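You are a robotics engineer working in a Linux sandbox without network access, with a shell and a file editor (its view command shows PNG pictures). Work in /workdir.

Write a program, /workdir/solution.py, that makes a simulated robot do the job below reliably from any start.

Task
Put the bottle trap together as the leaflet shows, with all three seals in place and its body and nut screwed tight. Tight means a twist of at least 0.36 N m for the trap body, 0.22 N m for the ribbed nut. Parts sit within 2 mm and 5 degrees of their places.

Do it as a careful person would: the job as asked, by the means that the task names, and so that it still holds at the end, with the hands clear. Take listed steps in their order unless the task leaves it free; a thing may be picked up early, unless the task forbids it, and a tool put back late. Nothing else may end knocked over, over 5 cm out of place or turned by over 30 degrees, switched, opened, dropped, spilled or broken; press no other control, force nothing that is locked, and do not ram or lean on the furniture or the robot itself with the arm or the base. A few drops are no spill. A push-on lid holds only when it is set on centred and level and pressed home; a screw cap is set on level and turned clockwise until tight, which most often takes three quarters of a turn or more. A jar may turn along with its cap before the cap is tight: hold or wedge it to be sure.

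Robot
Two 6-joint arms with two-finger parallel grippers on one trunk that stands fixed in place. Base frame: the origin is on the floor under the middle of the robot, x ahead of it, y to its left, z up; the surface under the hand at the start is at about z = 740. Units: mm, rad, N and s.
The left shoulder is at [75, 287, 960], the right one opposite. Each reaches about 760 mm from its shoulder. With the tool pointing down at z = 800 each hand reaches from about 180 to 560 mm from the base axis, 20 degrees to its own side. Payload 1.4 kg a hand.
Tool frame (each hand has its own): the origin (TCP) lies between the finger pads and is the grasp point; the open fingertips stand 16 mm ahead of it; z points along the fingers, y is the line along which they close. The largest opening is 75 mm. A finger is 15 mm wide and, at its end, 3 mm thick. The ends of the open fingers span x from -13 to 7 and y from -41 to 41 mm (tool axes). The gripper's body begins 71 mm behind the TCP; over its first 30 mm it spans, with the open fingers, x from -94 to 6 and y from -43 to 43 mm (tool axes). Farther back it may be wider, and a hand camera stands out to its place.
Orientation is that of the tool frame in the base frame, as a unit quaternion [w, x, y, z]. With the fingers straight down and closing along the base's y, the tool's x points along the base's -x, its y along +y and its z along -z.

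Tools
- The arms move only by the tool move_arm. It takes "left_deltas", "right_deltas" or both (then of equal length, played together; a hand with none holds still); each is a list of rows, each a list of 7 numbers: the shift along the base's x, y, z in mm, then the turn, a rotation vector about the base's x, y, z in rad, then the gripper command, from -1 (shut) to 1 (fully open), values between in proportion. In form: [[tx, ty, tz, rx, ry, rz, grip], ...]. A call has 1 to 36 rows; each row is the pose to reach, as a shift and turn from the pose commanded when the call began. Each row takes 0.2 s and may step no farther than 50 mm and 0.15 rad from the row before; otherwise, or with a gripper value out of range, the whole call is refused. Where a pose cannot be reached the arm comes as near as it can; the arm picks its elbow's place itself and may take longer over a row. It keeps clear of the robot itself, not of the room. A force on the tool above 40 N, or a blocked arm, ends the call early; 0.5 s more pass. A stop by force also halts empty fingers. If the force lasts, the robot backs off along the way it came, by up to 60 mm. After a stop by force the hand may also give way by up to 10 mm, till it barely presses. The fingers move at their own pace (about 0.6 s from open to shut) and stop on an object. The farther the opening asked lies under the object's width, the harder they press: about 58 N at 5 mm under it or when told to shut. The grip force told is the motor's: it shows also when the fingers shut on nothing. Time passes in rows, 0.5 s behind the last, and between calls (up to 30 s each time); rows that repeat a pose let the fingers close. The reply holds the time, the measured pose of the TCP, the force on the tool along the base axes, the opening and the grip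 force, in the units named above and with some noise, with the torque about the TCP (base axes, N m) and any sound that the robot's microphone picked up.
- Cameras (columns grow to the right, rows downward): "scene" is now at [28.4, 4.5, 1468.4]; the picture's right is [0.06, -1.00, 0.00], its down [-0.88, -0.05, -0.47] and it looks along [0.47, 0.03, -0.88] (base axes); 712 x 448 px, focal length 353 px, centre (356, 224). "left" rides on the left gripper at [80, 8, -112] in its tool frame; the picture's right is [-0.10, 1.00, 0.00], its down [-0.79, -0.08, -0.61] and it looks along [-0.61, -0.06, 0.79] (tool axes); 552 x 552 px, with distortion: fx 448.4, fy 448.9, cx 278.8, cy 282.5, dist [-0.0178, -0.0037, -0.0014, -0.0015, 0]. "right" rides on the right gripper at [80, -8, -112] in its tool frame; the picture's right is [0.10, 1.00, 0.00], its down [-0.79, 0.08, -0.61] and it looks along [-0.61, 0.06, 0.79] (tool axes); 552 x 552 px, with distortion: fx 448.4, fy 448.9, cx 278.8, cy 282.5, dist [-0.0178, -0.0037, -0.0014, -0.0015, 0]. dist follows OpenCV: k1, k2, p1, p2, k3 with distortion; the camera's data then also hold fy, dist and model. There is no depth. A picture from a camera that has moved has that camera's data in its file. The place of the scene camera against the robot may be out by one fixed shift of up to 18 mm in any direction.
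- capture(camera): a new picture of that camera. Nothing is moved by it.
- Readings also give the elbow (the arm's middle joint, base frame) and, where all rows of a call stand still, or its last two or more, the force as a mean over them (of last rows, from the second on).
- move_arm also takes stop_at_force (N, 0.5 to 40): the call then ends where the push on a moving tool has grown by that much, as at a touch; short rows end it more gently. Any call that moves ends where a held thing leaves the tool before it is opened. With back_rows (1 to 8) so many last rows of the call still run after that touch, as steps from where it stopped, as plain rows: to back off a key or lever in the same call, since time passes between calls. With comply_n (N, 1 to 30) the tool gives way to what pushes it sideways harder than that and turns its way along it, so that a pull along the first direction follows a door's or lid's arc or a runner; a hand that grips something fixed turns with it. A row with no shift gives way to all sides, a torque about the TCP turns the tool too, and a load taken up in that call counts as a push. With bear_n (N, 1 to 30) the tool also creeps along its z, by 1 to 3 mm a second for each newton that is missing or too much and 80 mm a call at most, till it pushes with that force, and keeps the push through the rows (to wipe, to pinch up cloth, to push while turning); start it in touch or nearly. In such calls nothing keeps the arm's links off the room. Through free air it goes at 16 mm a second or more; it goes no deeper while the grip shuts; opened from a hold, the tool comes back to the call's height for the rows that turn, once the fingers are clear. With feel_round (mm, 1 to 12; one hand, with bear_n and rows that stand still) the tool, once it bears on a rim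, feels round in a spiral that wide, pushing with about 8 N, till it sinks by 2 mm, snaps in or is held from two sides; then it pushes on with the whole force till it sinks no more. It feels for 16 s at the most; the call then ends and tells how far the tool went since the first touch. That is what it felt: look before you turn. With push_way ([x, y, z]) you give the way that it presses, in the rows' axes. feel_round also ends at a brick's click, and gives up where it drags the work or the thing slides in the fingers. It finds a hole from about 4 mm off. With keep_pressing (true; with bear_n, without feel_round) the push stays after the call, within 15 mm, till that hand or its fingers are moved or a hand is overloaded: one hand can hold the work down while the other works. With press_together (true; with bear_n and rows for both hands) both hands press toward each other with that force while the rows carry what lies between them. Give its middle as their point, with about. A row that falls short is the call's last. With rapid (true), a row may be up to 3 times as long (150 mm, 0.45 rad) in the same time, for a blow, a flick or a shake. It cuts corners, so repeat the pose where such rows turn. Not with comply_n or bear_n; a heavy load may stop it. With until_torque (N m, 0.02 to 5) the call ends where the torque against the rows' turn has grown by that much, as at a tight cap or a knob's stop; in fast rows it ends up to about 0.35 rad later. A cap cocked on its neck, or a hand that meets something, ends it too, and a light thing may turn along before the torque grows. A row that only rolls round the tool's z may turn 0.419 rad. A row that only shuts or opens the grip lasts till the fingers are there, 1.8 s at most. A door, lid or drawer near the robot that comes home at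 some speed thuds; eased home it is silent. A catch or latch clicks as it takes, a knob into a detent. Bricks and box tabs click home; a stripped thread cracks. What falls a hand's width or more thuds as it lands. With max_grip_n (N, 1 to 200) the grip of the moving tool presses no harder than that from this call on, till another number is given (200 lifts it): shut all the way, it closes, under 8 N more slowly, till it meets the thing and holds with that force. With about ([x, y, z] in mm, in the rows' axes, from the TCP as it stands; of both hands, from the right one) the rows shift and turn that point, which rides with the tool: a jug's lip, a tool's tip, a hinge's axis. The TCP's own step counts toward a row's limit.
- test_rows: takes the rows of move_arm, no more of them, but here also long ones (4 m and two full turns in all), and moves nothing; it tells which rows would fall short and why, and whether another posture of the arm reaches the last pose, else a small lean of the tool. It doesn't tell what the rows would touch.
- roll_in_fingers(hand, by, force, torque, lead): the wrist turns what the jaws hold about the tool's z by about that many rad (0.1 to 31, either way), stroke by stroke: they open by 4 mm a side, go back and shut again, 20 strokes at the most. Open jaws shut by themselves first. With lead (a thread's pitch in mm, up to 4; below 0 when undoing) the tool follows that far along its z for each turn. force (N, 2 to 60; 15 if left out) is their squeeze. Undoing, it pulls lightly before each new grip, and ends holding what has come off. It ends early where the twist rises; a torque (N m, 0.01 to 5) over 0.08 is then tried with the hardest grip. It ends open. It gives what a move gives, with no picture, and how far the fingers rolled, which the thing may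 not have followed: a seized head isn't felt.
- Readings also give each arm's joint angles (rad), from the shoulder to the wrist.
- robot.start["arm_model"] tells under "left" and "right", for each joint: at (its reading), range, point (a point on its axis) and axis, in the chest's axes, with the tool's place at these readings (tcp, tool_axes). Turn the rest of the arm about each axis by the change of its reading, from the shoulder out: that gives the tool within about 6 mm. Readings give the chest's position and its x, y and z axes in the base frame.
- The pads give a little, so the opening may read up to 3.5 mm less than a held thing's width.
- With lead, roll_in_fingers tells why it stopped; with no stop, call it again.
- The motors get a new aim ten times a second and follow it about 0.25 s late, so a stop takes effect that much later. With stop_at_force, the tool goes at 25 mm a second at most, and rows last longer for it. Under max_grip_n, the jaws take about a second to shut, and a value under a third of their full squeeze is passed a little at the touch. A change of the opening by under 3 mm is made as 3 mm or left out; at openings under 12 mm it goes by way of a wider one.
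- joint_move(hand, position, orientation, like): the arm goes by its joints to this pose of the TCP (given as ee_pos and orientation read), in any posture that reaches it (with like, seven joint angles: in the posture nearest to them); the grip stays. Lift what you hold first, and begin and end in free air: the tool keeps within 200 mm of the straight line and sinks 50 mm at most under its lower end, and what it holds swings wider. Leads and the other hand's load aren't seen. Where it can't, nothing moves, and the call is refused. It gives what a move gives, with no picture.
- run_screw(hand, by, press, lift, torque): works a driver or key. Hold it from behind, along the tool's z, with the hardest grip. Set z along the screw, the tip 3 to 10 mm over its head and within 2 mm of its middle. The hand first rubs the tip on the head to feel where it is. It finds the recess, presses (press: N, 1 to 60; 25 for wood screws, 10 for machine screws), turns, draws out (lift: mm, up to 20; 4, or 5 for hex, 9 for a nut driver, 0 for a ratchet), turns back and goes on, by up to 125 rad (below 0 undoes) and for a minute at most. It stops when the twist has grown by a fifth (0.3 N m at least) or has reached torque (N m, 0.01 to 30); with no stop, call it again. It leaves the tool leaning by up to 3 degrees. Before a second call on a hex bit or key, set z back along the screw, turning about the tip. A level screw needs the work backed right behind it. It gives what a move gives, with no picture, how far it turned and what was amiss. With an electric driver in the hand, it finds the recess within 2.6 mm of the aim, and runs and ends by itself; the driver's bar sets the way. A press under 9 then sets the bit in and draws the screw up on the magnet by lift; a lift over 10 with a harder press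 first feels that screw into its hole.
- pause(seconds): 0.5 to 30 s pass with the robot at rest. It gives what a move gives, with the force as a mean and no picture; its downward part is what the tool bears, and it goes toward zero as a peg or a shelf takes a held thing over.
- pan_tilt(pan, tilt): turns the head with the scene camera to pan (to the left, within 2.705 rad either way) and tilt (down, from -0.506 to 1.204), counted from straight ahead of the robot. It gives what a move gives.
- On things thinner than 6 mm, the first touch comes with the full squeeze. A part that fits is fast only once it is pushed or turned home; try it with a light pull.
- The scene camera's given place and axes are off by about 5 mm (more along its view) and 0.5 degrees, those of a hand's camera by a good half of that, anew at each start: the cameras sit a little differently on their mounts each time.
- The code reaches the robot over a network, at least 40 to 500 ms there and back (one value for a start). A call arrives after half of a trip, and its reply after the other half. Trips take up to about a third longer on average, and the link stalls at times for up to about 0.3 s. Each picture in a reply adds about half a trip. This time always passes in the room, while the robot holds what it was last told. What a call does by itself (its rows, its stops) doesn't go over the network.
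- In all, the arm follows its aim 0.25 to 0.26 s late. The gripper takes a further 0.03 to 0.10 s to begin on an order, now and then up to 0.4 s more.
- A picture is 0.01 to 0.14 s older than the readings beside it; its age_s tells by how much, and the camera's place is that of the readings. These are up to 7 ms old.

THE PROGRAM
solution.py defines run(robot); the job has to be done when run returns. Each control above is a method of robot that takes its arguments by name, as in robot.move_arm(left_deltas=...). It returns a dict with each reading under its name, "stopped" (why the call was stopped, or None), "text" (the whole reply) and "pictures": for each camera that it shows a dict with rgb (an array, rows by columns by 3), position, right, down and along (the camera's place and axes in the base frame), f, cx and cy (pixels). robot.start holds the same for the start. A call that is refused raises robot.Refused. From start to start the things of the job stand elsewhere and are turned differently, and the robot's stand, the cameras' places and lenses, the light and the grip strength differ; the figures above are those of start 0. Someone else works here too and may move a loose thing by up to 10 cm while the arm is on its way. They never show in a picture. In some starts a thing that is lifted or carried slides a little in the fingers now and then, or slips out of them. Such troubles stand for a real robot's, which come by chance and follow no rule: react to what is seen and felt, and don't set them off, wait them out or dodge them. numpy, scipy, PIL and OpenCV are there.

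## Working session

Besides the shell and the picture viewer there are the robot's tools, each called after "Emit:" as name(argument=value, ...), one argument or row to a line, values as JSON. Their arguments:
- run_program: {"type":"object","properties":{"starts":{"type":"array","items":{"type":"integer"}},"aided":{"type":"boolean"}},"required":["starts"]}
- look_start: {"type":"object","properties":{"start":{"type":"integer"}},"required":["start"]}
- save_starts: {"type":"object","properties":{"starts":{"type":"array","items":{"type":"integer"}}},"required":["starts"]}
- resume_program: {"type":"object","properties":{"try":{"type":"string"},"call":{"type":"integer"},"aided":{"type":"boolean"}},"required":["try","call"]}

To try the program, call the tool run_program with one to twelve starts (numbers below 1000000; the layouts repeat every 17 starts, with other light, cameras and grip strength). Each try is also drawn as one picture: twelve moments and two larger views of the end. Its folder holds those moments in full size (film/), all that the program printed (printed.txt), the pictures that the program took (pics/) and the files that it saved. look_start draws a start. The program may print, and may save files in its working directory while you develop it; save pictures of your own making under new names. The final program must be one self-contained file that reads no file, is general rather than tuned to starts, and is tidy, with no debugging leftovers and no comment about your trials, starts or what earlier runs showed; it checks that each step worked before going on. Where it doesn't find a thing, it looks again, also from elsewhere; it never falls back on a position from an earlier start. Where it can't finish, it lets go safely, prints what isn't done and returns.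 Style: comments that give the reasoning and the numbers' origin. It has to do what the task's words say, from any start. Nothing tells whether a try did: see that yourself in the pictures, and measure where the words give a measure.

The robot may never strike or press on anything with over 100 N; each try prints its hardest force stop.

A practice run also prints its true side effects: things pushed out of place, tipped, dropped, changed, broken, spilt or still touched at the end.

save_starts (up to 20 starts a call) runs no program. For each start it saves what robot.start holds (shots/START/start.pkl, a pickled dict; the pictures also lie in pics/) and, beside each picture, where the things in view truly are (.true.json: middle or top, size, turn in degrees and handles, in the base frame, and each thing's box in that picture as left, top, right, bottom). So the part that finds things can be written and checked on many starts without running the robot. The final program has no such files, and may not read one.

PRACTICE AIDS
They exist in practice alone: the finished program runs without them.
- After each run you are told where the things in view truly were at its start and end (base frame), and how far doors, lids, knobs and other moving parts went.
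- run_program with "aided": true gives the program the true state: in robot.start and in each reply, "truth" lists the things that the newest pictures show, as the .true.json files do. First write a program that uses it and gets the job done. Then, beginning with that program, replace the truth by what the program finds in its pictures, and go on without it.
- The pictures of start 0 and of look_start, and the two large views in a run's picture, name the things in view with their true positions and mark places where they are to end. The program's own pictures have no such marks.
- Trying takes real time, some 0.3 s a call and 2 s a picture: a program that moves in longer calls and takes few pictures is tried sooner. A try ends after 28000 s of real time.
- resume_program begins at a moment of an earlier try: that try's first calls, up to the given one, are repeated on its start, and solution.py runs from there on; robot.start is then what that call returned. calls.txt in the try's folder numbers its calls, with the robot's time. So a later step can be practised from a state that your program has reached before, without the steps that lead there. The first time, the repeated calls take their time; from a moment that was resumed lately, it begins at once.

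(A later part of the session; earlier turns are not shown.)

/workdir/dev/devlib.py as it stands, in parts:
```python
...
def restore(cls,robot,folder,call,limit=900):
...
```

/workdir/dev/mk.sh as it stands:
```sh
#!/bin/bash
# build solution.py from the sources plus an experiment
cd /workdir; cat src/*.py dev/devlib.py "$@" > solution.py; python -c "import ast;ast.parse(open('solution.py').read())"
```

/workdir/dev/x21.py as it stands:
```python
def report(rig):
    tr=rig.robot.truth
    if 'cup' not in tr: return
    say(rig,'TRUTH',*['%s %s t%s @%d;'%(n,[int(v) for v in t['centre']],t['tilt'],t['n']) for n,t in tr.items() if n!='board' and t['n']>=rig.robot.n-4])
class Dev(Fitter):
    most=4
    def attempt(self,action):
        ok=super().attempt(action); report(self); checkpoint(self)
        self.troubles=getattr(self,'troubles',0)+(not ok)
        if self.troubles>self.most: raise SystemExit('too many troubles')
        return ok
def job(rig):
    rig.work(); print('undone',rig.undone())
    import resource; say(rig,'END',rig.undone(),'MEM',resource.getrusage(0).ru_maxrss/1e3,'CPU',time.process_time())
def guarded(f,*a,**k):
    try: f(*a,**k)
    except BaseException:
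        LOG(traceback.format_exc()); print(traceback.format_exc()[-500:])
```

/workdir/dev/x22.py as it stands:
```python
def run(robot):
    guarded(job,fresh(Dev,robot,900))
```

```bash
cd /workdir; cat src/i_job.py | sed -n 331,640p; cat src/j_run.py
```

```text
        tilts = np.arange(-45, 46, 15) * DEG
        poses = np.array([pose(top) @ ROLLS @ pose(rotation=DOWN @ turn(Y * tilt)) @ pose((7 * np.sign(tilt), 0, -16))
                          for tilt in tilts])
        liking = 0.3 * np.abs(poses[..., :3, 1] @ high) - 0.2 * np.abs(tilts)[:, None]  # narrow side to the rim
        options = []
        for hand in self.hands:
            ease = self.access(hand, raised(poses, 5), (0, 0), 25, [part], not hand.load)
            worth = np.where(ease > 0, ease + liking, -1)
            options.append((worth.max(), hand, poses.reshape(-1, 4, 4)[worth.argmax()]))
        worth, hand, T = max(options, key=lambda option: option[0])
        self.log("stroke", part.name, hand.name, worth, high, T[:3, 1], T[:3, 2])
        hand.grip, tool = -1.0 if worth > 0 else hand.grip, inv(part.pose()) @ T
        if worth <= 0 or not self.travel(hand, [hand.solve(T @ STANDOFF)], [T]):
            raise Stuck("the %s lies askew and out of reach" % part.name)
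        self.watch(hand, top, [T, raised(T, 40)])
        for height in (20, 6):
            self.jolt(part, 1, 1)
            self.look_twice(hand, base, part)
            self.settle(hand, raised(part.pose() @ tool, height), 1.0)
        pressed = raised(part.pose() @ tool, -3)  # about 1 N
        self.glide(hand, pressed, speed=30, free=False)
        draw = np.hypot(*self.placing(part)[:2, 3]) + 3.5  # to the middle, and what the arm's friction swallows
        self.glide(hand, pose(draw * outward * high) @ pressed, speed=30, free=False)
        self.glide(hand, raised(hand.pose(), 40))
        return hand

    # -- Screwing

    def start_thread(self, part):
        """Turn the part by one stroke while leaning on it. The light cup turns along, but by less, so that the thread
        catches; then all can be lifted by it."""
        grasp = GRASPS[part.name][0]
        arcs = {hand: self.arc(hand, part, part.pose(), grasp.plumb) for hand in self.hands}
        hand = max(self.hands, key=lambda hand: len(arcs[hand]) + 0.005 * hand.side * part.pose()[1, 3])
        if len(arcs[hand]) < 15:
            raise Stuck("no hand can turn the " + part.name)
        self.close_in(hand, part, grasp, inv(part.pose()) @ arcs[hand][0], arcs[hand][::8])
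        self.clasp(hand, part, grasp, 200)
        stood = self.cup.pose()
        self.pass_to(part, hand)
        q = hand.solve(stood @ clockwise(0.1 * np.arange(len(arcs[hand]))) @ inv(stood) @ hand.pose())
        q = q[hand.kin.leeway(q) > 0.02]
        # The joints are springs: each is aimed as far beyond as its share of 7 N takes.
        aims = q - 7e-3 * hand.kin.jacobian(q)[:, 2] / hand.STIFFNESS
        self.drive({hand: np.vstack([(hand.aim + aims[0]) / 2, aims[0], aims])})
        self.relax(hand)
        self.glide(hand, raised(hand.pose(), 25))
        self.check_thread(hand, stood)

    def check_thread(self, hand, stood):
        """The thread has caught if the cup has risen too from where it stood. Seen from the side, its height is good
        to 2 mm. If it has risen by less than the hand, the part has slid in the fingers and is put back."""
        part = hand.load
        self.watch(hand, stood[:3, 3] + 40 * Z)
        picture = self.picture(self.other(hand).name)
        self.measure(picture, self.board)
        view, spread = inv(picture.eye.pose()), spread_of((2, 2, 4), 2)
        fit = max((match(picture, self.cup.shape, view @ between(self.cup.pose(), stood, share), spread,
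                         self.blockers(view, self.cup)) for share in (0, 0.5, 1)), key=lambda fit: fit.quality)
        seen = inv(view) @ fit.pose if fit.quality > 0.35 else self.cup.pose()
        rose, slid = (seen - stood)[2, 3], (self.cup.pose() - seen)[2, 3]
        self.log("lifted", part.name, fit.quality, rose, slid)
        if rose < 5:
            part.hang(hand, spread_of((0, 0, 3), 0))
            self.cup.reset(GROUND, coaxial(stood, raised(seen, -rose)), spread_of((3, 3, 1), (1, 1, 10)))
        else:
            self.caught.add(part.name)
            part.doubt(spread_of((0, 0, 1.5), 0))
            if slid > 6:
                self.cup.reset(hand, inv(hand.pose()) @ raised(self.cup.pose(), -slid), spread_of(2, 2))
        if part.name == "nut":
            self.find_outlet([picture, self.picture(hand.name)])
        if rose >= 5 and slid > 6:
            self.set_down(hand, stood)

    def find_outlet(self, pictures):
        """The body has turned along with the nut by an unknown angle. Each edge point of its outlet counts for an
        angle if it fits better than by chance, which is 0.3, and against it if not; hidden ones say nothing."""
        body, spread, scores = self.parts["body"], spread_of(1.5, (2, 2, 6)), np.zeros(len(ROLLS))
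        for picture, k in itertools.product(pictures, range(len(ROLLS))):
            view = inv(picture.eye.pose())
            T = view @ body.pose() @ ROLLS[k]
            fit = Fit(picture, body.shape, T, T, spread, self.blockers(view, body))
            scores[k] += np.sum(fit.borne_out[fit.points[:, 0] > body.shape.radius + 1] - 0.3)
        self.log("outlet", scores.argmax(), np.sort(scores)[-3:])
        body.local = body.local @ ROLLS[scores.argmax()]
        body.doubt(spread_of(0, (0, 0, 8)))

    def present(self, hand):
        """Hold the assembly aslant before the chest, and take its cup with the other hand."""
        part, other = hand.load, self.other(hand)
        tool = inv(self.cup.pose()) @ hand.pose()
        options = []
        for x, y, z, lean, way in itertools.product((380, 420), (40, 80), (910, 940), (50, 65), (120, 135)):
            T = pose((x, -hand.side * y, z), turn(Z * hand.side * way * DEG) @ turn(Y * lean * DEG))
            arc, ease = self.arc(hand, part, T, tool), self.access(other, T @ HOLD.level, HOLD.span, 0, self.family(part))
            if len(arc):
                leeway = min(hand.kin.leeway(hand.solve(arc[len(arc) // 2])), other.kin.leeway(other.solve(T @ HOLD.level[ease.argmax()])))
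                options.append((min(len(arc) / 38, 1) + ease.max() + leeway, arc[0], T @ HOLD.level))
        _, T, holds = max(options, key=lambda option: option[0])
        if not self.travel(hand, [hand.solve(T)]):
            raise Stuck("no way to hold the trap up")
        holds = self.cup.pose() @ HOLD.level
        ease = self.access(other, holds, HOLD.span, 0, self.family(part)) + np.minimum(other.kin.leeway(other.solve(holds)), 0.6)
        self.log("station", _, self.cup.pose()[:3, 3], self.cup.pose()[:3, 2], ease.max())
        self.close_in(other, self.cup, HOLD, HOLD.level[ease.argmax()])
        self.clasp(other, self.cup, HOLD, HOLD.force)
        self.pass_to(self.cup, other)

    def roll_path(self, hand, T, axis, way):
        """Joint angles at every 0.02 rad while the tool turns from pose T about the axis, as far as the wrist goes."""
        q = hand.solve(axis @ clockwise(way * 0.02 * np.arange(300)) @ inv(axis) @ T)
        return q[:20 + np.argmax(hand.kin.leeway(q[20:]) < 0.05)]

    def regrip(self, hand, part):
        """Turn the open hand back and take the part again."""
        grasp = GRASPS[part.name][0]
        self.jolt(self.cup, 1, 4)  # a stroke swings the cup in the other hand's fingers by some degrees
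        self.look_twice(hand, self.cup, part)
        path = self.roll_path(hand, coaxial(hand.pose(), part.pose() @ grasp.plumb), part.pose(), -1)
        self.follow({hand: np.vstack([hand.q, path[::4]])})
        self.clasp(hand, part, grasp, 200)

    def wind(self, hand, part):
        """Turn the part till its twist is reached or the wrist is at its end, and tell which. It runs on till the
        torque rises, and is then tightened in steps, reading the twist at both wrists."""
        axis, wanted = part.pose(), STEPS[part.name].twist
        path = self.roll_path(hand, hand.pose(), axis, 1)
        k, twist = 0, 0.0
        while twist < wanted and k < len(path) - 1:
            if twist < 0.15 and k < len(path) - 6:
                self.drive({hand: path[k + 5::5]}, until_torque=0.2)
                k = np.abs(path[:, 5] - hand.q[5]).argmin()
            # Thread and arms together give way by a radian for 1.6 to 2.5 N m.
            k = min(k + int(np.clip((wanted - twist) / 2.5 / 0.02, 1, 6)), len(path) - 1)
            self.drive({hand: path[[k, k]]})
            twist = (hand.moment - self.other(hand).moment) @ axis[:3, 2] / 2
            self.log("wind", k * 0.02 / DEG, twist, hand.moment @ axis[:3, 2])
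        turned = abs(hand.q[5] - path[0, 5])
        part.local = part.local @ pose(-PITCH * turned / (2 * np.pi) * Z, turn(-Z * turned))
        part.doubt(spread_of((0, 0, 0.3), (0, 0, 4)))
        return twist >= wanted

    def tighten(self, part):
        if not any(hand.load is self.cup for hand in self.hands):
            self.present(self.holder(part))
        hand, keeper = sorted(self.hands, key=lambda hand: hand.load is self.cup)
        for _ in range(8):  # about four strokes are needed
            if not hand.load:
                self.regrip(hand, part)
            if self.wind(hand, part):
                break
            self.unclasp(hand, GRASPS[part.name][0].opening)
        else:
            raise Stuck("the %s does not get tight" % part.name)
        self.relax(hand)
        self.hand_over(keeper)
        # A thread that has been started askew gets tight early.
        self.log("tight", part.name, part.local[:3, 3])
        home = coaxial(part.local, pose(STEPS[part.name].home * Z))
        part.reset(part.parent, home, spread_of((0.3, 0.3, 1.5), (0.3, 0.3, 6)))
        self.look_twice(hand, self.cup, part)
        self.log("home", part.name, part.local[:3, 3])
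        if part.local[2, 3] > (home[2, 3] + STEPS[part.name].rest) / 2:
            raise Stuck("the %s binds before it is home" % part.name)
        self.pin(part, part.parent, home, 0.3, 0.3)
        self.tight.add(part.name)

    def hand_over(self, keeper):
        """Leave the assembly to the hand that turned it."""
        self.unclasp(keeper, HOLD.opening)
        self.pass_to(self.cup, self.other(keeper))
        self.glide(keeper, keeper.pose() @ STANDOFF)

    # -- The whole

    def take_stock(self):
        """After a mishap: see what the hands still hold. What slipped out over its base may have fallen into place."""
        self.take_reply(self.robot.pause(seconds=1))
        dropped = {hand: hand.load for hand in self.hands if hand.load and not hand.holds()}
        for hand in dropped:
            hand.load = None
        for part in dropped.values():
            if self.holder(part):
                self.pass_to(part, self.holder(part))
            elif part.root() is not self.cup and self.over_seat(part):
                self.deposit(part)
            else:
                self.lose(part)
        for hand, part in dropped.items():
            self.fingers(hand, GRASPS[part.name][0].opening)

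    def over_seat(self, part):
        """The tube cannot be seen on its seat, so it only counts once it is in the mouth."""
        T = self.placing(part)
        return np.hypot(*T[:2, 3]) < 10 and T[2, 3] < STEPS[part.name].mouths[0] + 25 * (part.name != "tube")

    def audit(self):
        """A part that two pictures in a row should have shown, and did not, has been moved."""
        for part in self.parts.values():
            if part.misses > 1 and part.known:
                self.log("audit", part.name)
                part.misses = 0
                if part.name in self.loose():
                    self.unchecked.add(part.name)
                else:
                    self.lose(part)

    def recover(self, lost):
        """Find the parts that have not been seen yet, else the first of the lost ones."""
        new, body = [part for part in lost if part.lost_at is None], self.parts["body"]
        if new:
            return self.find(new)
        self.find([body if lost[0] is body.root() else lost[0]], lost[0].lost_at)  # the body hides the cup under it
        if lost[0] is self.cup:
            self.unchecked |= self.loose()
        if (self.cup.standing or self.loose()) and len(lost) == 1 and "nut" not in self.caught:
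            self.make_room()

    def make_room(self):
        """Move the tall parts away that have come to stand where the outlet is yet to swing."""
        for part in (self.parts["tube"], self.parts["pipe"]):
            skin = self.skin([part], GROUND)
            near = np.linalg.norm((skin - self.cup.pose()[:3, 3])[:, :2], axis=1) < SWING + 5
            if part.parent is GROUND and (near & (skin[:, 2] > TALL)).any():
                self.put_down()
                stops = self.stops(part, 4)
                plan, stop = max(zip(self.plans(part, [part.pose()], stops, grasps=None), stops),
                                 key=lambda move: move[0].worth)
                self.log("make room", part.name, plan.ease, stop[:3, 3])
                if plan.ease > 0:
                    self.set_down(self.pick(part, plan), stop)

    def advance(self):
        """Do the first thing that is still to do."""
        self.audit()
        part = self.parts[self.undone()[0]]
        lost = [other for other in self.parts.values() if other is other.root() and not other.known]
        if not self.leaflet.known:
            self.begin()
        elif lost:
            self.recover(lost)
        elif self.unchecked:
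            top = self.parts[max(self.unchecked, key=list(STEPS).index)]
            self.check_seat(self.look_on(top), top)
        elif part.name in self.caught and self.holder(part):
            self.tighten(part)
        elif not self.cup.standing:
            self.stand_up()
        elif part.parent is self.base(part):
            self.start_thread(part)
        else:
            self.put_on(part)

    def put_down(self):
        """Put down whatever is held."""
        for hand in self.hands:
            if hand.load is self.cup and self.other(hand).load:
                self.hand_over(hand)
        for hand in self.hands:
            if hand.load:
                stops = self.stops(hand.load, 14, 4)
                ease = np.array([self.roll_ease(hand, T, 25)[1].max() for T in stops])
                self.set_down(hand, stops[np.argmax(np.minimum(ease, 0.1 + 0.4 * stops[:, 2, 2]))])  # standing, if it can

    def start_afresh(self):
        """Empty the hands and think again about where the cup should stand."""
        self.cup.standing = False
        self.put_down()

    def let_go(self):
        """The last resort: sink straight down till hand or load nearly touches something, and open."""
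        for hand in self.hands:
            if hand.load:
                poses = np.array([raised(hand.pose(), -depth) for depth in range(0, 300, 4)])
                q = hand.solve(poses)
                clear = (self.clearance(hand, q, cargo=self.cargo(hand)) > 0) & (hand.kin.leeway(q) > 0)
                self.glide(hand, poses[max(clear.argmin() - 1, 0)], speed=30)
                self.release(hand)

    def attempt(self, action):
        """Tells whether the action went through. After one that did not, stock is taken first."""
        try:
            if self.shaken:
                self.take_stock()
            self.shaken = False
            action()
        except (Stuck, self.robot.Refused, ValueError) as mishap:
            print("Mishap:", mishap)
            self.log("TROUBLE", repr(mishap), isinstance(mishap, ValueError) and traceback.format_exc())
            self.shaken = True
        return not self.shaken

    def finish(self):
        """Leave nothing in the hands, and take them away."""
        for part in self.parts.values():
            part.found = True  # nothing more is sought, so what is missing is taken to be where it was last
        if not (self.attempt(self.put_down) or self.attempt(self.put_down)):
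            self.attempt(self.let_go)
        self.attempt(lambda: self.park(*self.hands))

    def work(self):
        mishaps = in_a_row = 0
        while self.undone() and mishaps < 15:
            in_a_row = 0 if self.attempt(self.advance) else in_a_row + 1
            mishaps += in_a_row > 0
            if in_a_row and in_a_row % 2 == 0:
                self.attempt(self.start_afresh)
        self.finish()


def run(robot):
    fitter = Fitter(robot)
    fitter.work()
    undone = fitter.undone()
    print("Not done: fitting the " + ", the ".join(undone) if undone else "The trap is assembled and tight.")
```

```bash
cd /workdir; cat src/g_find.py
```

```text
# ---------------------------------------------------------------------------------------------------------------
# Finding things whose places are not known.

def yaws(count):
    return [turn(Z * 2 * np.pi * k / count) for k in range(count)]


def level_spread(T, across, height, tilt, yaw):
    """A spread given in level axes at T's origin, as one in T's own axes."""
    R = np.kron(np.eye(2), T[:3, :3].T)
    return R @ spread_of((across, across, height), (tilt, tilt, yaw)) @ R.T


def sweep(picture, view, shape, start, offsets):
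    """Slide a shape's edges from pose start over these level offsets. Returns the best score and its pose."""
    outline = Outline(picture, shape, view @ start, rough=True)
    few = slice(None, None, len(outline.pixels) // 70 + 1)
    if len(outline.pixels) < 12:
        return 0.0, start
    pixels = outline.pixels[few] + np.moveaxis(outline.flow[few, :, :3] @ (offsets @ start[:3, :3]).T, 2, 0)
    scores = balanced(picture.support(pixels, outline.inward[few], outline.paints[few]), outline.lengthwise[few])
    return float(scores.max()), pose(offsets[scores.argmax()]) @ start


def alike(A, B):
    return np.linalg.norm((A - B)[:3, 3]) < 15 and A[:3, 2] @ B[:3, 2] > 0.9


def grid(half_x, half_y, step):
    xs, ys = (np.arange(-(half // step), half // step + 1) * step for half in (half_x, half_y))
    return np.array([(x, y, 0.0) for x in xs for y in ys])


TILE = grid(45, 45, 5)


def attitudes(part, fallen):
    """The ways in which a part may be laid out, and with fallen also those in which a fall may leave it."""
    quarter, half = turn(X * np.pi / 2), turn(X * np.pi)
    standing = [np.eye(3)] + [R @ turn(X * 18 * DEG) for R in yaws(6)]  # also with one side on the board's edge
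    lying = [R @ quarter for R in yaws(24)]
    propped = [R @ turn(Z * roll * DEG) for R in lying for roll in (-10, 190)]  # on the outlet, to either side
    usual, rare = {"body": (propped, yaws(18)),
                   "tube": (standing[:1] + lying, []), "pipe": (standing[:1] + lying, [half]),
                   "cup": (standing, lying + [half]), "nut": (standing, [half])}.get(part.name, (standing, []))
    return usual + rare * fallen


class Guess:
    """A pose at which a part may be, with how well and how much of it fitted in each picture; near ones count more."""

    def __init__(self, part, T):
        self.part, self.pose, self.spread, self.fits = part, T, level_spread(T, 4, 6, 5, 5), [(0.0, 0.0, 0.01)]

    def score(self):
        likeness, share, weight = np.array(self.fits).T
        return float(np.average(likeness, weights=weight) * min(1, share.max() / 0.75))

    def sure(self):
        """Beyond what the leaflet's drawings and edges can feign, which takes more for a single picture."""
        return self.score() > (0.7 if len(self.fits) > 2 else 0.8)


class Finder(Rig):
    RAY = unit(np.array([0, -0.27, 1]))  # in a hand's picture, the direction that its fingers leave freest
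    SIGHTS = np.array([pose(rotation=around @ turn(Y * (180 - slant) * DEG) @ roll)
                       for around in yaws(18) for slant in (12, 25, 38, 50, 62, 74) for roll in yaws(12)])

    def viewpoints(self, hand, target, distances, wish, stances=()):
        """A few sets of joint angles from which the hand's camera sees the target, from near and from about one of
        the directions wished. They keep clear of the other arm in these stances."""
        found, missing = [], [part for part in self.parts.values() if not part.known]
        for distance in distances:
            cameras = pose(target) @ self.SIGHTS @ pose(-distance * Z, swing(self.RAY, Z))
            q = hand.solve(cameras @ inv(hand.eye.local))
            leeway = hand.kin.leeway(q)
            q, eyes, leeway = q[leeway > 0.03], cameras[leeway > 0.03, :3, 3], leeway[leeway > 0.03]
            room = self.clearance(hand, q, cargo=self.cargo(hand))
            sight = target + np.linspace(55 / distance, 0.6, 8)[:, None, None] * (eyes - target)
            clear = self.distance(sight, missing)
            for stance in stances:
                room = np.minimum(room, self.apart(hand, q, stance) - 10)
                clear = np.minimum(clear, self.gaps_to_other(hand, sight, 0, stance))
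            score = ((unit(eyes - target) @ unit(np.atleast_2d(wish)).T).max(axis=1) - distance / 300
                     + np.minimum(leeway, 0.2) + np.minimum(room, 40) / 200 + np.minimum(clear.min(axis=0), 25) / 50
                     - 0.04 * np.linalg.norm(q - hand.q, axis=1))
            found += zip(score[room > 20], q[room > 20])
        return [q for _, q in sorted(found, key=lambda option: -option[0])[:20:5]]

    def overview(self, pan=0.0):
        """A picture from the head, with the arms out of the way."""
        self.park(*self.hands)
        self.take_reply(self.robot.pan_tilt(pan=pan, tilt=1.1))
        return self.picture("scene")

    def adopt(self, picture, thing, starts, spread):
        """Take the best fit from these poses, with a loose prior, as the thing's place."""
        fits = []
        for T in starts:
            thing.reset(GROUND, T, spread)
            fits.append((self.fit(picture, thing)[0], T))
        fit, T = max(fits, key=lambda found: found[0].quality)
        self.log("adopt", thing.name, [round(f.quality, 2) for f, _ in fits])
        if fit.quality > 0.4:
            thing.reset(GROUND, T, spread)
            self.world.observe(thing, picture.eye, fit.pose, fit.info, fit.pull, spread_of(1, 0.3))
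            thing.found = True

    def find_board(self, picture):
        """The board is the large brown patch. The rails tell which way round it lies."""
        camera = picture.eye.pose()
        tint = np.log((picture.rgb[..., 0] + 8) / (picture.rgb[..., 2] + 8))
        brown = cv2.morphologyEx(np.uint8(tint - np.median(tint) > 0.3), cv2.MORPH_OPEN, np.ones((3, 3)))
        v, u = np.nonzero(brown)
        rays = np.c_[(np.c_[u, v] - picture.centre) / picture.f, np.ones(len(u))] @ camera[:3, :3].T
        points = camera[:3, 3] + rays * (BOARD_TOP - camera[2, 3]) / rays[:, 2:]
        labels = cv2.connectedComponents(brown)[1][v, u]
        near = np.hypot(points[:, 0] - 400, points[:, 1]) < 350  # where both arms can work
        if near.sum() > 1000:
            patch = np.float32(points[labels == np.bincount(labels[near]).argmax(), :2])
            middle, (width, height), degrees = cv2.minAreaRect(patch)
            starts = [pose((*middle, BOARD_TOP), turn(Z * (degrees + 90 * (width < height) + flip) * DEG))
                      for flip in (0, 180)]
            self.adopt(picture, self.board, starts, spread_of((14, 14, 0.1), (0.03, 0.03, 1.5)))

    def find_leaflet(self, picture):
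        """It stands behind the board, about facing it."""
        view = inv(picture.eye.pose())
        tries = [sweep(picture, view, LEAFLET, self.board.pose() @ pose((x, y, TABLE - BOARD_TOP), turn(Z * yaw * DEG)),
                       grid(30, 30, 5)) for x in range(-120, 121, 60) for y in (190, 250, 310) for yaw in range(-18, 19, 2)]
        best = max(tries, key=lambda found: found[0])[1]
        self.adopt(picture, self.leaflet, [best], spread_of((8, 8, 0.5), (0.5, 0.1, 1.5)))

    def learn_arm(self, hand):
        """While an arm's errors are unknown, its camera is some 25 mm off and a bare edge can be matched wrongly.
        So it first looks at all its half of the board, till two pictures fit as only true matches do."""
        target, good = self.board.pose()[:3, 3] + 170 * hand.side * Y, 0
        for lean in (-0.3 * X, 0.6 * hand.side * Y, -0.6 * hand.side * Y, 0.3 * X):
            if good < 2 and self.travel(hand, self.viewpoints(hand, target, (400, 450), Z + lean)):
                good += bool(self.measure(self.picture(hand.name), self.board, 0.55))
                self.log("learn", hand.name, good)

    def begin(self):
        """Find the board and the leaflet from the head, and the arms' errors from the board."""
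        self.calibrate_mounts()
        for pan in (0.0, 0.3, -0.3):
            picture = self.overview(pan)
            if not self.board.known:
                self.find_board(picture)
            if self.board.known and not self.leaflet.known:
                self.find_leaflet(picture)
            if self.leaflet.known:
                break
        else:
            raise Stuck("the board and its leaflet were not found")
        for hand in self.hands:
            self.learn_arm(hand)

    def snapshot(self, target, distance, wish):
        """A picture of a place from an empty hand, with its view in the board's axes; None if none can get there."""
        for hand in sorted(self.hands, key=lambda hand: -hand.side * target[1]):
            if not hand.load and self.travel(hand, self.viewpoints(hand, target, (distance, distance + 50), wish)):
                picture = self.picture(hand.name)
                self.measure(picture, self.board, 0.3)
                picture.view = inv(picture.eye.pose()) @ self.board.pose()
                return picture

    def sightings(self, picture, part, turns, tiles):
        """The few poses at which the part's edges best fit a picture, sought tile by tile."""
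        view, skin = picture.view @ inv(self.board.pose()), self.skin(self.family(part), part)
        corners = picture.project(moved(view, tiles[:, None] + grid(30, 30, 30) + 15 * Z))
        found = [sweep(picture.coarse(), view, part.shape, pose(tile - (skin @ R[2]).min() * Z, R), TILE)
                 for tile in tiles[picture.shows(corners).any(axis=1)] for R in turns]
        chosen, most = [], 3 + len(turns) // 20  # the more ways it can lie, the more chance fits there are
        for score, T in sorted(found, key=lambda hit: -hit[0]):
            if len(chosen) < most and score > 0.12 and not any(alike(T, other) for other in chosen) and self.vacant(part, T):
                chosen.append(T)
        # The two ends of a lying part look much the same from afar.
        return chosen + [T @ pose(rotation=turn(X * np.pi)) for T in chosen[:1] if abs(T[2, 2]) < 0.5]

    def vacant(self, part, T):
        """Whether the part could be at this pose, for all that is known to be there; depth is good to some 10 mm."""
        skin = moved(T, part.shape.skin)
        return (min(skin[:, 2].min() - TABLE, LEAFLET.distance(moved(inv(self.leaflet.pose()), skin)).min()) > -12
                and self.distance(T[None, :3, 3], self.parts.values())[0] > -3
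                and not any(other.known and np.linalg.norm((other.pose() - T)[:3, 3]) < 30
                            for other in self.parts.values()))

    def test(self, guess, picture, fresh):
        """Fit a guess to one more picture."""
        view = picture.view @ inv(self.board.pose())
        shape, T, blockers = guess.part.shape, view @ guess.pose, self.blockers(view, guess.part)
        spread = guess.spread + spread_of(1.0, 1.0)
        fit = match(picture, shape, T, spread, blockers) if fresh else Fit(picture, shape, T, T, spread, blockers, (8, 4))
        if fit.share > 0.3:
            guess.fits.append((fit.likeness, fit.share, fit.share * (300 / np.linalg.norm(T[:3, 3])) ** 2))
            if fit.quality > 0.35:
                guess.pose, guess.spread = inv(view) @ fit.pose, np.linalg.inv(np.linalg.inv(guess.spread) + fit.info)

    def put_on_map(self, part, T):
        """The part was seen at pose T. One that stands level does so on the table or the board, a seal also on rails."""
        root, spread = part.root(), level_spread(T, 3, 4, 4, 4)
        foot = T[2, 3] + (self.skin(self.family(part), part) @ T[2, :3]).min()
        floors = [TABLE, BOARD_TOP] + [BOARD_TOP + 9] * (part.shape.paint != "plain")
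        floor = min(floors, key=lambda height: abs(height - foot))
        if T[2, 2] > np.cos(6 * DEG) and abs(floor - foot) < 4:
            T = pose(T[:3, 3] + (floor - foot) * Z, swing(T[:3, 2], Z) @ T[:3, :3])
            spread = level_spread(T, 3, 2, 1.5, 3)
        offset = inv(root.pose()) @ part.pose()
        root.reset(self.board, inv(self.board.pose()) @ T @ inv(offset), adjoint(offset) @ spread @ adjoint(offset).T)
        root.hang(GROUND, 0)
        root.found = True
        for member in self.family(part):
            member.misses = 0

    def survey(self, parts, cells, wish, fallen):
        """Look at these places until the parts are found. A true fit scores 0.45 to 0.9 and a chance one mostly under
        0.4, so the best fit of all is inspected from near by and then taken, which rules out its rivals there."""
        pictures, guesses, inspected = [], [], []
        tiles = grid(540, 360, 90)
        tiles[box_distance(tiles[:, :2], -BOARD.HALF, BOARD.HALF) > 0, 2] = TABLE - BOARD_TOP
        tiles, cells = moved(self.board.pose(), tiles), cells[self.distance(cells, self.parts.values()) > 5]
        tiles = tiles[np.abs(tiles[:, None] - cells)[..., :2].max(axis=2).min(axis=1) < 45]
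        while not all(part.known for part in parts):
            guesses = [guess for guess in guesses if not guess.part.known and self.vacant(guess.part, guess.pose)]
            best = max(guesses, key=Guess.score, default=None)
            if best and best.score() > (0.47 if len(cells) else 0.35):
                target, distance = best.pose[:3, 3], 260
                if best.sure() or any(np.linalg.norm(target - place) < 30 for place in inspected):
                    self.log("found", best.part.name, best.score(), (inv(self.board.pose()) @ best.pose)[:3, 3], best.pose[:3, 2] * 10, [(round(g.score(), 2), g.part.name) for g in guesses[:4] if g is not best])
                    self.put_on_map(best.part, best.pose)
                    continue
                # From the side, where its length shows, and from another way than before.
                side = unit(np.cross(Z, best.pose[:3, 2] + 0.2 * Y))
                way = Z + 0.7 * side * np.sign(side @ ([370, 0, 0] - target))
                inspected.append(target)
            elif len(cells):
                crowd = np.sum(np.linalg.norm(cells[:, None] - cells, axis=2) < 110, axis=1)
                target, distance, way = cells[crowd.argmax()], 370, wish
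            else:
                return
            cells = cells[np.linalg.norm(cells - target, axis=1) > 45]
            picture = self.snapshot(target, distance, way)
            self.log("snapshot", moved(inv(self.board.pose()), target), distance, len(cells), picture and picture.camera)
            if picture:
                around = moved(picture.view @ inv(self.board.pose()), cells[:, None] + grid(25, 25, 25))
                cells = cells[picture.shows(picture.project(around)).mean(axis=1) < 0.85]
                guesses = self.revise(guesses, [picture] + pictures, parts, fallen, tiles)
                pictures = [picture] + pictures[:5]

    def revise(self, guesses, pictures, parts, fallen, tiles):
        """The best guesses, once the first of these pictures has been taken into account."""
        new = [Guess(part, T) for part in parts if not part.known
               for T in self.sightings(pictures[0], part, attitudes(part, fallen), tiles)]
        for guess in guesses + new:
            self.test(guess, pictures[0], True)
        for guess in new:
            for picture in pictures[1:]:
                if guess.score() > 0.3:
                    self.test(guess, picture, False)
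        pictures[0].maps, pictures[0].small = {}, None
        kept = []
        for guess in sorted(guesses + new, key=Guess.score, reverse=True):
            if guess.score() > 0.3 and self.vacant(guess.part, guess.pose) and not any(
                    guess.part is old.part and alike(guess.pose, old.pose) for old in kept):
                kept.append(guess)
        return kept[:12]

    def find(self, parts, near=None):
        """Find parts round the place where they were lost, else on all the board and beside it, from two sides."""
        whole = moved(self.board.pose(), grid(360, 200, 40) + 15 * Z)
        if near is not None:
            self.survey(parts, np.r_[near[:2], BOARD_TOP + 15] + grid(120, 120, 40), Z - 0.3 * X, True)
        self.survey(parts, whole, Z - 0.3 * X, near is not None)
        self.survey(parts, whole, Z + 0.3 * X, True)
        if not all(part.known for part in parts):
            raise Stuck("not found: " + ", ".join(part.name for part in parts if not part.known))
```

```bash
cd /workdir; cat src/h_hands.py
```

```text
# ---------------------------------------------------------------------------------------------------------------
# Picking up and setting down.

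ROLLS = np.array([pose(rotation=R) for R in yaws(24)])
STANDOFF = pose(-50 * Z)  # from here the tool comes in along its fingers


class Grasp:
    """How the fingers take a part: they close across its axis, or on a ring's wall at that radius, with their
    lowest corner at height tip. It lists the tool's poses in the part's axes, by tilt and by roll."""

    def __init__(self, tip, width, force, wall=0.0, play=14.0):
        self.tip, self.width, self.force, self.opening = tip, width, force, min(75.0, width + play)
        self.wall, self.span = wall, (self.width, self.opening)
        kinds = [(side, k * 15 * DEG) for side in sorted({wall, -wall}) for k in range(-11, 13)]
        self.tilts = np.array(kinds)[:, 1:]
        # The pads' ends are 14 mm squares, 9 mm ahead of the TCP.
        self.poses = np.array([ROLLS @ pose((0, side, tip + 7 * (abs(np.sin(tilt)) + abs(np.cos(tilt)))),
                                            turn(Y * tilt) @ DOWN) @ pose(-9 * Z) for side, tilt in kinds])
        self.plumb, self.level = self.poses[11, 0], self.poses[17]  # tilted by 0 and by 90 degrees


# The first grasp is the one to fit the part with; the long parts have others for laying them elsewhere.
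GRASPS = {
    "cup": [Grasp(5.0, 60.0, 20)],
    "seal": [Grasp(-3.0, 3.4, 20, wall=28.35)],
    "body": [Grasp(28.0, 44.4, 50, play=20)],
    "tube": [Grasp(41.0, 37.4, 30, play=20), Grasp(-15.0, 31.7, 30, play=20), Grasp(-38.0, 31.7, 30, play=20)],
    "cone": [Grasp(0.0, 5.5, 20, wall=19.25)],
    "nut": [Grasp(-4.0, 52.6, 30)],
    "pipe": [Grasp(28.0, 48.0, 30, play=18), Grasp(-10.0, 31.8, 30, play=20), Grasp(-32.0, 31.8, 30, play=20)],
    "washer": [Grasp(-2.5, 6.6, 20, wall=17.1, play=12)],
}
Plan = collections.namedtuple("Plan", "worth ease hand grasp tool")


def coaxial(T, target):
    """Pose T brought to the target's place and axis, with the least turn."""
    return pose(target[:3, 3], swing(T[:3, 2], target[:3, 2]) @ T[:3, :3])


class Handler(Finder):
    def ease(self, hand, poses, opening, but=()):
        """How well the arm can stand at these poses: 1 with all the room and leeway wished, under 0 not at all.
        The farther a spot of the arm is from the fingertips, the less surely its place is known."""
        q = hand.solve(poses)
        ease = np.minimum(hand.kin.leeway(q) / 0.25, 1)
        able = ease > 0
        if able.any():
            centres, radii = hand.balls(q[able], opening)
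            far = np.linalg.norm(centres - (poses[able] @ [0, 0, 14, 1])[:, None, :3], axis=-1) - opening / 2
            wished = 3 + 0.15 * np.clip(far, 0, 200)
            ease[able] = np.minimum(ease[able], ((self.distance(centres, but) - radii) / wished).min(axis=-1) - 0.25)
        return ease

    def access(self, hand, poses, span, rise, but, wanted=True):
        """The ease of the wanted poses with the fingers at either end of their span, of coming to them along the
        fingers and of rising straight up from them."""
        ease, (shut, wide) = np.where(wanted, np.ones(poses.shape[:-2]), -1.0), span
        for stage, opening in ((raised(poses, 3), wide), (poses @ STANDOFF, wide), (raised(poses, rise), wide),
                               (raised(poses, 3), shut)):
            able = ease > 0
            if able.any():
                ease[able] = np.minimum(ease[able], self.ease(hand, stage[able], opening, but))
        return ease

    def unhindered(self, part, grasp):
        """Which of a grasp's poses touch the part, and what is built on it, with nothing but the pads."""
        free = np.ones(grasp.poses.shape[:2], bool)
        for opening in grasp.span:
            balls = gripper_balls(opening)
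            balls = balls[balls[:, 2] < 0]
            for member in self.family(part):
                poses = inv(member.pose()) @ part.pose() @ grasp.poses[free]
                centres = balls[:, :3] @ poses[:, :3, :3].swapaxes(1, 2) + poses[:, None, :3, 3]
                free[free] = (member.shape.distance(centres) - balls[:, 3]).min(axis=1) > -0.6
        return free

    def any_roll(self, part, T):
        """Whether the part's turn about its axis does not matter at pose T: a lying body needs its outlet sideways."""
        return T[2, 2] > 0.5 or self.parts["body"] not in self.family(part)

    def plans(self, part, sources, targets, rise=25, grasps=1):
        """The best Plan to take the part from each source pose to each target, with so many of its grasps."""
        family, found = self.family(part), []
        for hand, grasp in itertools.product(self.hands, GRASPS[part.name][:grasps]):
            free = self.unhindered(part, grasp)
            takes = [self.access(hand, T @ grasp.poses, grasp.span, 25, family, free) for T in sources]
            useful = np.max(takes, axis=(0, 2))[:, None] > 0
            leaves = [self.access(hand, T @ grasp.poses, grasp.span, rise, family, useful) for T in targets]
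            leaves = [leave.max(axis=1, keepdims=True) if self.any_roll(part, T) else leave
                      for leave, T in zip(leaves, targets)]
            found.append([])
            for source, take in zip(sources, takes):
                # Between equals: straight on the part's axis, which holds it best, and far from the joints' ends.
                liking = 0.1 * np.clip(hand.kin.leeway(hand.solve(source @ grasp.poses)), 0, 1) - 0.25 * np.abs(grasp.tilts)
                for leave in leaves:
                    ease = np.minimum(take, leave)
                    worth = np.where(ease > 0, ease + 0.05 * (take + leave) + liking * np.minimum(2 * ease, 1), -1)
                    k = np.unravel_index(worth.argmax(), worth.shape)
                    found[-1].append(Plan(worth[k], ease[k], hand, grasp, grasp.poses[k]))
        return [max(rivals, key=lambda plan: plan.worth) for rivals in zip(*found)]

    def room(self, part, points, over=-np.inf):
        """From points to the other parts that lie about, seen from above, or only to what of them is over this height."""
        skin = self.skin([other for other in self.parts.values()
                          if other.root() is not part.root() and other.root().parent is GROUND], GROUND)
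        return np.linalg.norm(points[:, None, :2] - skin[skin[:, 2] > over, :2], axis=2).min(axis=1, initial=200)

    def spots(self, part, radius, count):
        """Some places on the bare board for a thing of this radius, the roomiest first."""
        local = grid(*(BOARD.HALF - radius - 15), 10)
        points = moved(self.board.pose(), local[BOARD.fittings_distance(local) > radius + 12])
        room = self.room(part, points) - radius
        # Both arms work best about 300 mm ahead of their shoulders.
        liking = np.minimum(room, 70) - 0.1 * np.hypot(points[:, 0] - 370, np.abs(points[:, 1]) - 200)
        chosen = []
        for k in np.argsort(-liking):
            if room[k] > 12 and len(chosen) < count and all(np.linalg.norm(points[k] - points[j]) > 45 for j in chosen):
                chosen.append(k)
        return points[chosen]

    def resting(self, part, spot, attitude=np.eye(3)):
        return pose(spot - (self.skin(self.family(part), part) @ attitude[2]).min() * Z, attitude)

    def stops(self, part, standing, lying=0):
        """Poses in which the part could be left on the board, at so many places standing and so many lying."""
        stops = [self.resting(part, spot) for spot in self.spots(part, 32, standing)]
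        if part.shape.half > 20:  # long enough to lie still on its side
            now = part.pose()[:3, :3]
            flat = swing(now[:, 2], now[:, 2] * [1, 1, 0] + 0.01 * X) @ now
            radius = np.linalg.norm(self.skin(self.family(part), part), axis=1).max()
            stops += [self.resting(part, spot, R @ flat) for spot in self.spots(part, radius, lying) for R in yaws(8)]
        if not stops:
            raise Stuck("no room on the board for the " + part.name)
        return np.array(stops)

    def settle(self, hand, T, tolerance, back=Z):
        """Go to pose T. Every move ends about 0.5 mm off by chance, so hop back and in till one ends near enough."""
        self.glide(hand, T)
        for _ in range(4):
            miss = ((hand.pose() - T) @ [0, 0, 10, 1])[:3]
            if np.linalg.norm(miss - 0.5 * (miss @ back) * back) < tolerance:
                return
            self.glide(hand, pose(6 * back) @ T, T, speed=40)

    def holder(self, part):
        return next((hand for hand in self.hands if hand.load and hand.load.root() is part.root()), None)

    def lose(self, part):
        """The part is not where it should be; unless a hand has it, it will have to be found."""
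        if not self.holder(part):
            root = part.root()
            root.hang(GROUND, 0)
            root.found, root.standing, root.lost_at = False, False, part.pose()[:3, 3]
        return Stuck("the %s is not where it was" % part.name)

    def close_in(self, hand, part, grasp, tool, then=()):
        """Bring the open fingers round the part, to this pose of the tool in its axes."""
        hand.grip = grasp.opening / 37.5 - 1
        planned, T = part.pose(), part.pose() @ tool
        if not self.travel(hand, [hand.solve(T @ STANDOFF)], [T, *then], first=not self.holder(part)):
            raise Stuck("no way to the " + part.name)
        for standoff, tolerance in ((22, 2.5), (0, 0.8 if grasp.width < 10 else 1.5)):
            self.jolt(part, 1.5, 2)
            seen = self.look(hand.name, part)
            self.log("close in", part.name, seen[part])
            if not any(seen[member] for member in self.family(part)):
                raise self.lose(part)
            # Pictures hardly tell a part's turn about its own axis, so the tool does not follow that.
            self.settle(hand, coaxial(planned, part.pose()) @ tool @ pose(-standoff * Z), tolerance, -T[:3, 2])

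    def clasp(self, hand, part, grasp, force):
        """Shut the fingers and check by their opening that they have the part; the pads give by up to 3.5 mm."""
        self.fingers(hand, 0, max_grip_n=force)
        self.log("clasp", part.name, hand.opening, self.reply[hand.name + "_finger_force"])
        width = hand.opening
        if not max(grasp.width - 3.5, 0.6) < width < grasp.width + 3.5:
            self.fingers(hand, grasp.opening)
            self.glide(hand, hand.pose() @ STANDOFF)
            self.jolt(part, 4, 5)
            raise Stuck("the fingers missed the " + part.name) if width > 0.6 else self.lose(part)
        hand.load, hand.width = part, width

    def unclasp(self, hand, opening):
        self.relax(hand)
        hand.load = None
        self.fingers(hand, opening)

    def pass_to(self, part, parent):
        """From now on the part moves with this hand or stays on the ground; the change shifts it a little."""
        part.root().hang(parent, 0)
        part.root().standing = False
        self.jolt(part, 1.5, 2.5)

    def pick(self, part, plan):
        hand = plan.hand
        self.close_in(hand, part, plan.grasp, plan.tool)
        self.clasp(hand, part, plan.grasp, plan.grasp.force)
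        self.pass_to(part, hand)
        out = max(self.STAND[0][1][0] + 15 - self.skin(self.family(part), GROUND)[:, 0].min(), 0)  # from under the plate
        self.glide(hand, raised(hand.pose(), 10), pose((out, 0, 25)) @ hand.pose())
        seen = self.look(hand.name, part)
        self.log("held", part.name, seen[part], gap(inv(plan.tool), inv(hand.pose()) @ part.pose()) / SS)
        return hand

    def aimed(self, hand, target):
        """The tool's pose that puts what it holds on the target's place and axis."""
        return coaxial(hand.load.pose(), target) @ inv(hand.load.pose()) @ hand.pose()

    def roll_ease(self, hand, target, rise):
        """The tool's poses that put what it holds at the target, all round its axis, and their ease."""
        poses = target @ ROLLS[:None if self.any_roll(hand.load, target) else 1] @ inv(hand.load.pose()) @ hand.pose()
        return poses, self.access(hand, poses, (hand.width, hand.width + 18), rise, self.family(hand.load))

    def carry(self, hand, target, rise):
        """Bring what the hand holds to this height over the target pose. Returns the tool's pose at the target."""
        poses, ease = self.roll_ease(hand, target, rise)
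        order = np.argsort(-ease - 0.1 * hand.kin.leeway(hand.solve(poses)))[:np.minimum(np.sum(ease > 0), 3)]
        self.log("carry", hand.load.name, ease.max())
        for T in poses[order]:
            if self.travel(hand, [hand.solve(raised(T, rise))], [T, T @ STANDOFF]):
                return T
        raise Stuck("no way to take the %s to its place" % hand.load.name)

    def release(self, hand):
        part = hand.load
        self.unclasp(hand, hand.width + 16)
        self.pass_to(part, GROUND)
        self.glide(hand, hand.pose() @ STANDOFF)

    def set_down(self, hand, target):
        """Put what the hand holds on the board. Aimed 1.5 mm too low, the soft arm leans on it with about 1 N."""
        part = hand.load
        self.carry(hand, target, 25)
        self.jolt(part, 1.5, 2.5)
        self.look(hand.name, part)
        self.glide(hand, raised(self.aimed(hand, target), 4))
        self.glide(hand, raised(self.aimed(hand, target), -1.5), speed=30, free=False)
        self.release(hand)
        seen = self.look(hand.name, part)
        self.log("set down", part.name, seen[part], gap(target, part.pose()) / SS)
        if not any(seen[member] for member in self.family(part)):
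            raise self.lose(part)

    def relay(self, part, target, rise):
        """The best place to put the part on its way: the Plan to get it there, the pose, and the ease of both legs."""
        stops = self.stops(part, 6, 4)
        legs = zip(self.plans(part, [part.pose()], stops, grasps=None), self.plans(part, stops, [target], rise), stops)
        first, second, stop = max(legs, key=lambda leg: min(leg[0].worth, leg[1].worth) + 0.2 * leg[1].worth)
        return first, stop, min(first.ease, second.ease)

    def fetch(self, part, target, rise):
        """Pick the part up so that it can be put at the target; if no hand can do that, by way of another place."""
        plan, = self.plans(part, [part.pose()], [target], rise)
        if plan.ease < 0.3:
            first, stop, ease = self.relay(part, target, rise)
            self.log("relay", part.name, plan.ease, ease, first.hand.name, stop[:3, 3], stop[:3, 2])
            if ease > (plan.ease + 0.1 if plan.ease > 0 else 0):
                self.set_down(self.pick(part, first), stop)
                plan, = self.plans(part, [part.pose()], [target], rise)
        self.log("plan", part.name, plan.ease, plan.hand.name, "tilt", angle_between(plan.tool[:3, 2], -Z) / DEG)
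        if plan.ease <= 0:
            raise Stuck("no hand can take the %s to its place" % part.name)
        return self.pick(part, plan)
```

```bash
cd /workdir; grep -n "" runs/041_start109/log.txt | sed -n '/\[10[5-9] /,/\[16[0-9] /p' | cut -c1-260 | head -60
```

```text
79:[105 181/290] looks [('cup', [0.65, None]), ('body', [0.58, 0.5])]
80:[105 181/290] end body 1.61 0.82
81:[107 186/298] second body 1.68 0.37 [-211.4  -78.2  146.5]
82:[107 186/298] align body [ 1.4  0.6 75. ] [1.5 0.7] [-0.2 -0.2]
83:[110 188/302] looks [('cup', [0.69, None]), ('body', [0.65, 0.51])]
84:[110 188/302] end body 0.48 0.58
85:[110 188/302] align body [ 0.2  0.4 74.5] [0.4 0.3] [-0.2  0.2]
86:[111 190/304] lower body 64.3 [ 3.  -4.5 73.9] [-0.6  1.2  2.6]
87:[114 196/315] looks [('cup', [0.69, None]), ('body', [0.67, 0.49])]
88:[114 196/315] wiggle body 70.0 [ 0.9 -6.5 73.9]
89:[116 199/319] TROUBLE Stuck('the body does not go in') False
90:[116 199/319] TRUTH cup [357, -41, 777] t0 @116; seal [357, -42, 794] t0 @116; tube [208, -95, 755] t90 @116; cone [342, -145, 763] t0 @116; pipe [425, -57, 791] t0 @116; washer [339, -235, 761] t0 @116; body [368, -42, 863] t0 @116; nut [535, -88, 758] t19
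91:[116 199/319] CHECKPOINT
92:[117 201/321] audit pipe
93:[119 205/327] snapshot [-11.    8.6  15. ] 370 44 right
94:[122 213/336] snapshot [13.8 30.3 38.5] 260 21 right
95:[122 213/337] found pipe 0.68 [13.9 32.1 39.9] [-0. -0. 10.] [(0.35, 'pipe')]
96:[122 213/337] TRUTH cup [357, -41, 777] t0 @122; seal [357, -42, 794] t0 @122; tube [208, -95, 755] t90 @122; cone [342, -145, 763] t0 @122; pipe [425, -57, 791] t0 @122; washer [339, -235, 761] t0 @122; body [215, 369, 971] t74 @122; nut [535, -88, 758] t1
97:[122 213/337] CHECKPOINT
98:[122 213/337] carry body 1.0
99:[127 224/351] looks [('cup', [0.69, None]), ('body', [0.66, 0.54])]
100:[127 224/351] end body 4.11 1.0
101:[127 224/351] align body [ 1.6  3.2 86.9] [1.1 4. ] [ 0.7 -1.1]
102:[132 230/360] looks [('cup', [0.69, None]), ('body', [0.71, 0.52])]
103:[132 230/360] end body 1.01 0.85
104:[134 235/368] second body 0.78 0.37 [  41.7 -239.2   96.8]
105:[134 235/368] align body [ 0.8 -0.3 75.4] [ 0.7 -0.4] [0.2 0.1]
106:[135 237/371] lower body 64.3 [ 2.7 -4.5 73.3] [0.7 0.3 3.6]
107:[138 242/382] looks [('cup', [0.65, None]), ('body', [0.56, 0.49])]
108:[138 242/382] wiggle body 70.0 [ 1.2 -0.9 65.6]
109:[143 248/388] looks [('cup', [0.7, None]), ('body', [0.55, 0.62])]
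110:[143 248/388] seat body 0.62 [0.8 0.4 0.1] [ 0.7 -1.2]
111:[143 248/388] TRUTH cup [354, -42, 777] t0 @143; seal [353, -42, 794] t0 @143; tube [208, -95, 755] t90 @143; cone [342, -145, 763] t0 @143; pipe [434, -67, 791] t0 @143; washer [339, -235, 761] t0 @143; body [367, -40, 842] t0 @143; nut [536, -88, 758] t1
112:[143 248/388] CHECKPOINT
113:[146 256/393] close in body 0.6
114:[148 259/396] close in body 0.54
115:[150 263/399] clasp body 43.8 57.8
116:[156 280/424] lifted body 42 0.71 1.84 21.33
117:[156 280/424] TRUTH cup [351, -44, 797] t0 @156; seal [351, -44, 814] t0 @156; tube [208, -95, 755] t90 @156; cone [342, -145, 763] t0 @156; pipe [432, -73, 791] t0 @156; washer [339, -235, 761] t0 @156; body [342, -34, 862] t0 @156; nut [536, -88, 758] t1
118:[156 280/424] CHECKPOINT
119:[158 294/443] station 2.66 [417.5  75.5 898.4] [-0.4 -0.8  0.5] 1.6
120:[160 297/448] close in cup 0.8
```

```bash
cd /workdir; cat > dev/x32.py <<'EOF'
def part(rig):
    rig.shaken=True
    while 'body' not in rig.caught:
        rig.attempt(rig.advance)
def run(robot):
    guarded(part,restore(Dev,robot,'041_start109',116))
EOF
dev/mk.sh dev/x21.py dev/x32.py; ls runs | tail -5
```

```text
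041_start112
041_start114
041_start115
041_start118
042_start111
```

Emit:
resume_program(
  try="041_start109",
  call=116,
  aided=true,
)

```text
start 109: the program ran to its end; ended at 316 s after 65 calls; force stops 0; side effects: trap body is still touched; picture: runs/043_start109/film.png
truly, at the start (base frame, mm): trap cup middle [548.0, 113.0, 774.0], turned -171.0 degrees; cup seal middle [349.0, 75.0, 761.0], turned -92.0 degrees; dip tube middle [208.0, -95.0, 755.0], turned -81.0 degrees; cone washer middle [342.0, -145.0, 763.0], turned -92.0 degrees; inlet pipe middle [444.0, 9.0, 791.0], turned 50.0 degrees; flat washer middle [339.0, -235.0, 761.0], turned -92.0 degrees; trap body middle [471.0, 225.0, 775.0], turned 20.0 degrees; ribbed nut middle [535.0, -88.0, 758.0], turned -38.0 degrees; trap parts board middle [395.0, -42.0, 752.0], turned -92.0 degrees
truly, at the end (base frame, mm): trap cup middle [354.0, -46.0, 798.0], turned -45.0 degrees; cup seal middle [354.0, -45.0, 815.0], turned 30.0 degrees; dip tube middle [208.0, -95.0, 755.0], turned -81.0 degrees; cone washer middle [342.0, -145.0, 763.0], turned -92.0 degrees; inlet pipe middle [458.0, -194.0, 791.0], turned -164.0 degrees; flat washer middle [339.0, -235.0, 761.0], turned -92.0 degrees; trap body middle [349.0, -33.0, 863.0], turned 115.0 degrees; ribbed nut middle [535.0, -88.0, 758.0], turned -38.0 degrees; trap parts board middle [395.0, -42.0, 752.0], turned -92.0 degrees; trap leaflet middle [715.0, -39.0, 873.0], turned -96.0 degrees
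```

```bash
cd /workdir; cut -c1-200 runs/043_start109/log.txt
```

```text
[117 201/2] audit pipe
[119 205/10] snapshot [-11.    8.7  15. ] 370 44 right
[122 214/25] snapshot [13.8 30.2 38.7] 260 21 right
[122 214/25] found pipe 0.69 [13.9 32.  39.9] [-0.  0. 10.] [(0.36, 'pipe')]
[122 214/25] carry body 0.29
[130 225/44] set down body 0.69 [ 1.7 -0.2 -0.9  1.   0.6 32.1]
[130 225/45] make room pipe 1.0 [ 463.8 -193.5  791.3]
[132 228/49] close in pipe 0.68
[134 231/53] close in pipe 0.68
[136 234/58] clasp pipe 46.7 27.1
[138 236/63] held pipe 0.67 [-0.2  1.2  2.7  0.5 -0.3 -6.6]
[138 236/63] carry pipe 1.0
[146 250/89] set down pipe 0.72 [ -2.5   0.6  -0.9  -0.2  -0.4 146.1]
[146 250/89] TRUTH cup [357, -41, 777] t0 @146; seal [357, -42, 794] t0 @146; tube [208, -95, 755] t90 @146; cone [342, -145, 763] t0 @146; pipe [458, -194, 791] t0 @146; washer [339, -235, 761] t0 @1
[146 250/89] CHECKPOINT
[146 250/89] plan body 1.0 left tilt 15.0
[148 254/94] close in body 0.65
[150 256/97] close in body 0.64
[152 260/101] clasp body 43.8 46.1
[154 262/105] held body 0.61 [ 0.4 -0.4  1.  -0.1  0.   0.2]
[154 262/105] carry body 1.0
[159 272/121] looks [('cup', [0.64, 0.53]), ('body', [0.63, 0.53])]
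[159 272/121] end body 0.36 0.36
[159 272/121] align body [ 0.6 -0.2 91.5] [ 0.4 -0. ] [ 0.3 -0.2]
[162 275/128] wide cup 0.6 0.63 [ 0.1 -0.1  0.4 -0.5 -0.  15.4]
[162 275/128] looks [('cup', [0.63, 0.63]), ('body', [0.67, 0.53])]
[162 275/128] end body 0.77 0.41
[162 275/128] align body [-0.   0.6 74.6] [-0.2  0.8] [ 0.2 -0.2]
[163 278/131] lower body 64.3 [ 0.4 -0.3 65.3] [-3.2  2.7 -0.5]
[168 282/140] looks [('cup', [0.75, 0.66]), ('body', [0.7, 0.64])]
[168 282/140] seat body 0.7 [ 0.4 -0.1 -0.2] [0.3 0.3]
[168 282/140] TRUTH cup [357, -42, 777] t0 @168; seal [357, -42, 794] t0 @168; tube [208, -95, 755] t90 @168; cone [342, -145, 763] t0 @168; pipe [458, -194, 791] t0 @168; washer [339, -235, 761] t0 @
[168 282/140] CHECKPOINT
[171 292/150] close in body 0.6
[173 295/153] close in body 0.56
[175 299/157] clasp body 43.5 57.9
[181 316/189] lifted body 0.76 18.19 2.63
[181 316/189] TRUTH cup [354, -46, 798] t0 @181; seal [354, -45, 815] t0 @181; tube [208, -95, 755] t90 @181; cone [342, -145, 763] t0 @181; pipe [458, -194, 791] t0 @181; washer [339, -235, 761] t0 @
[181 316/189] CHECKPOINT
```

```bash
cd /workdir; dev/mk.sh dev/x21.py dev/x22.py; cp -r src dev/src_044
```

```text
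(no output)
```

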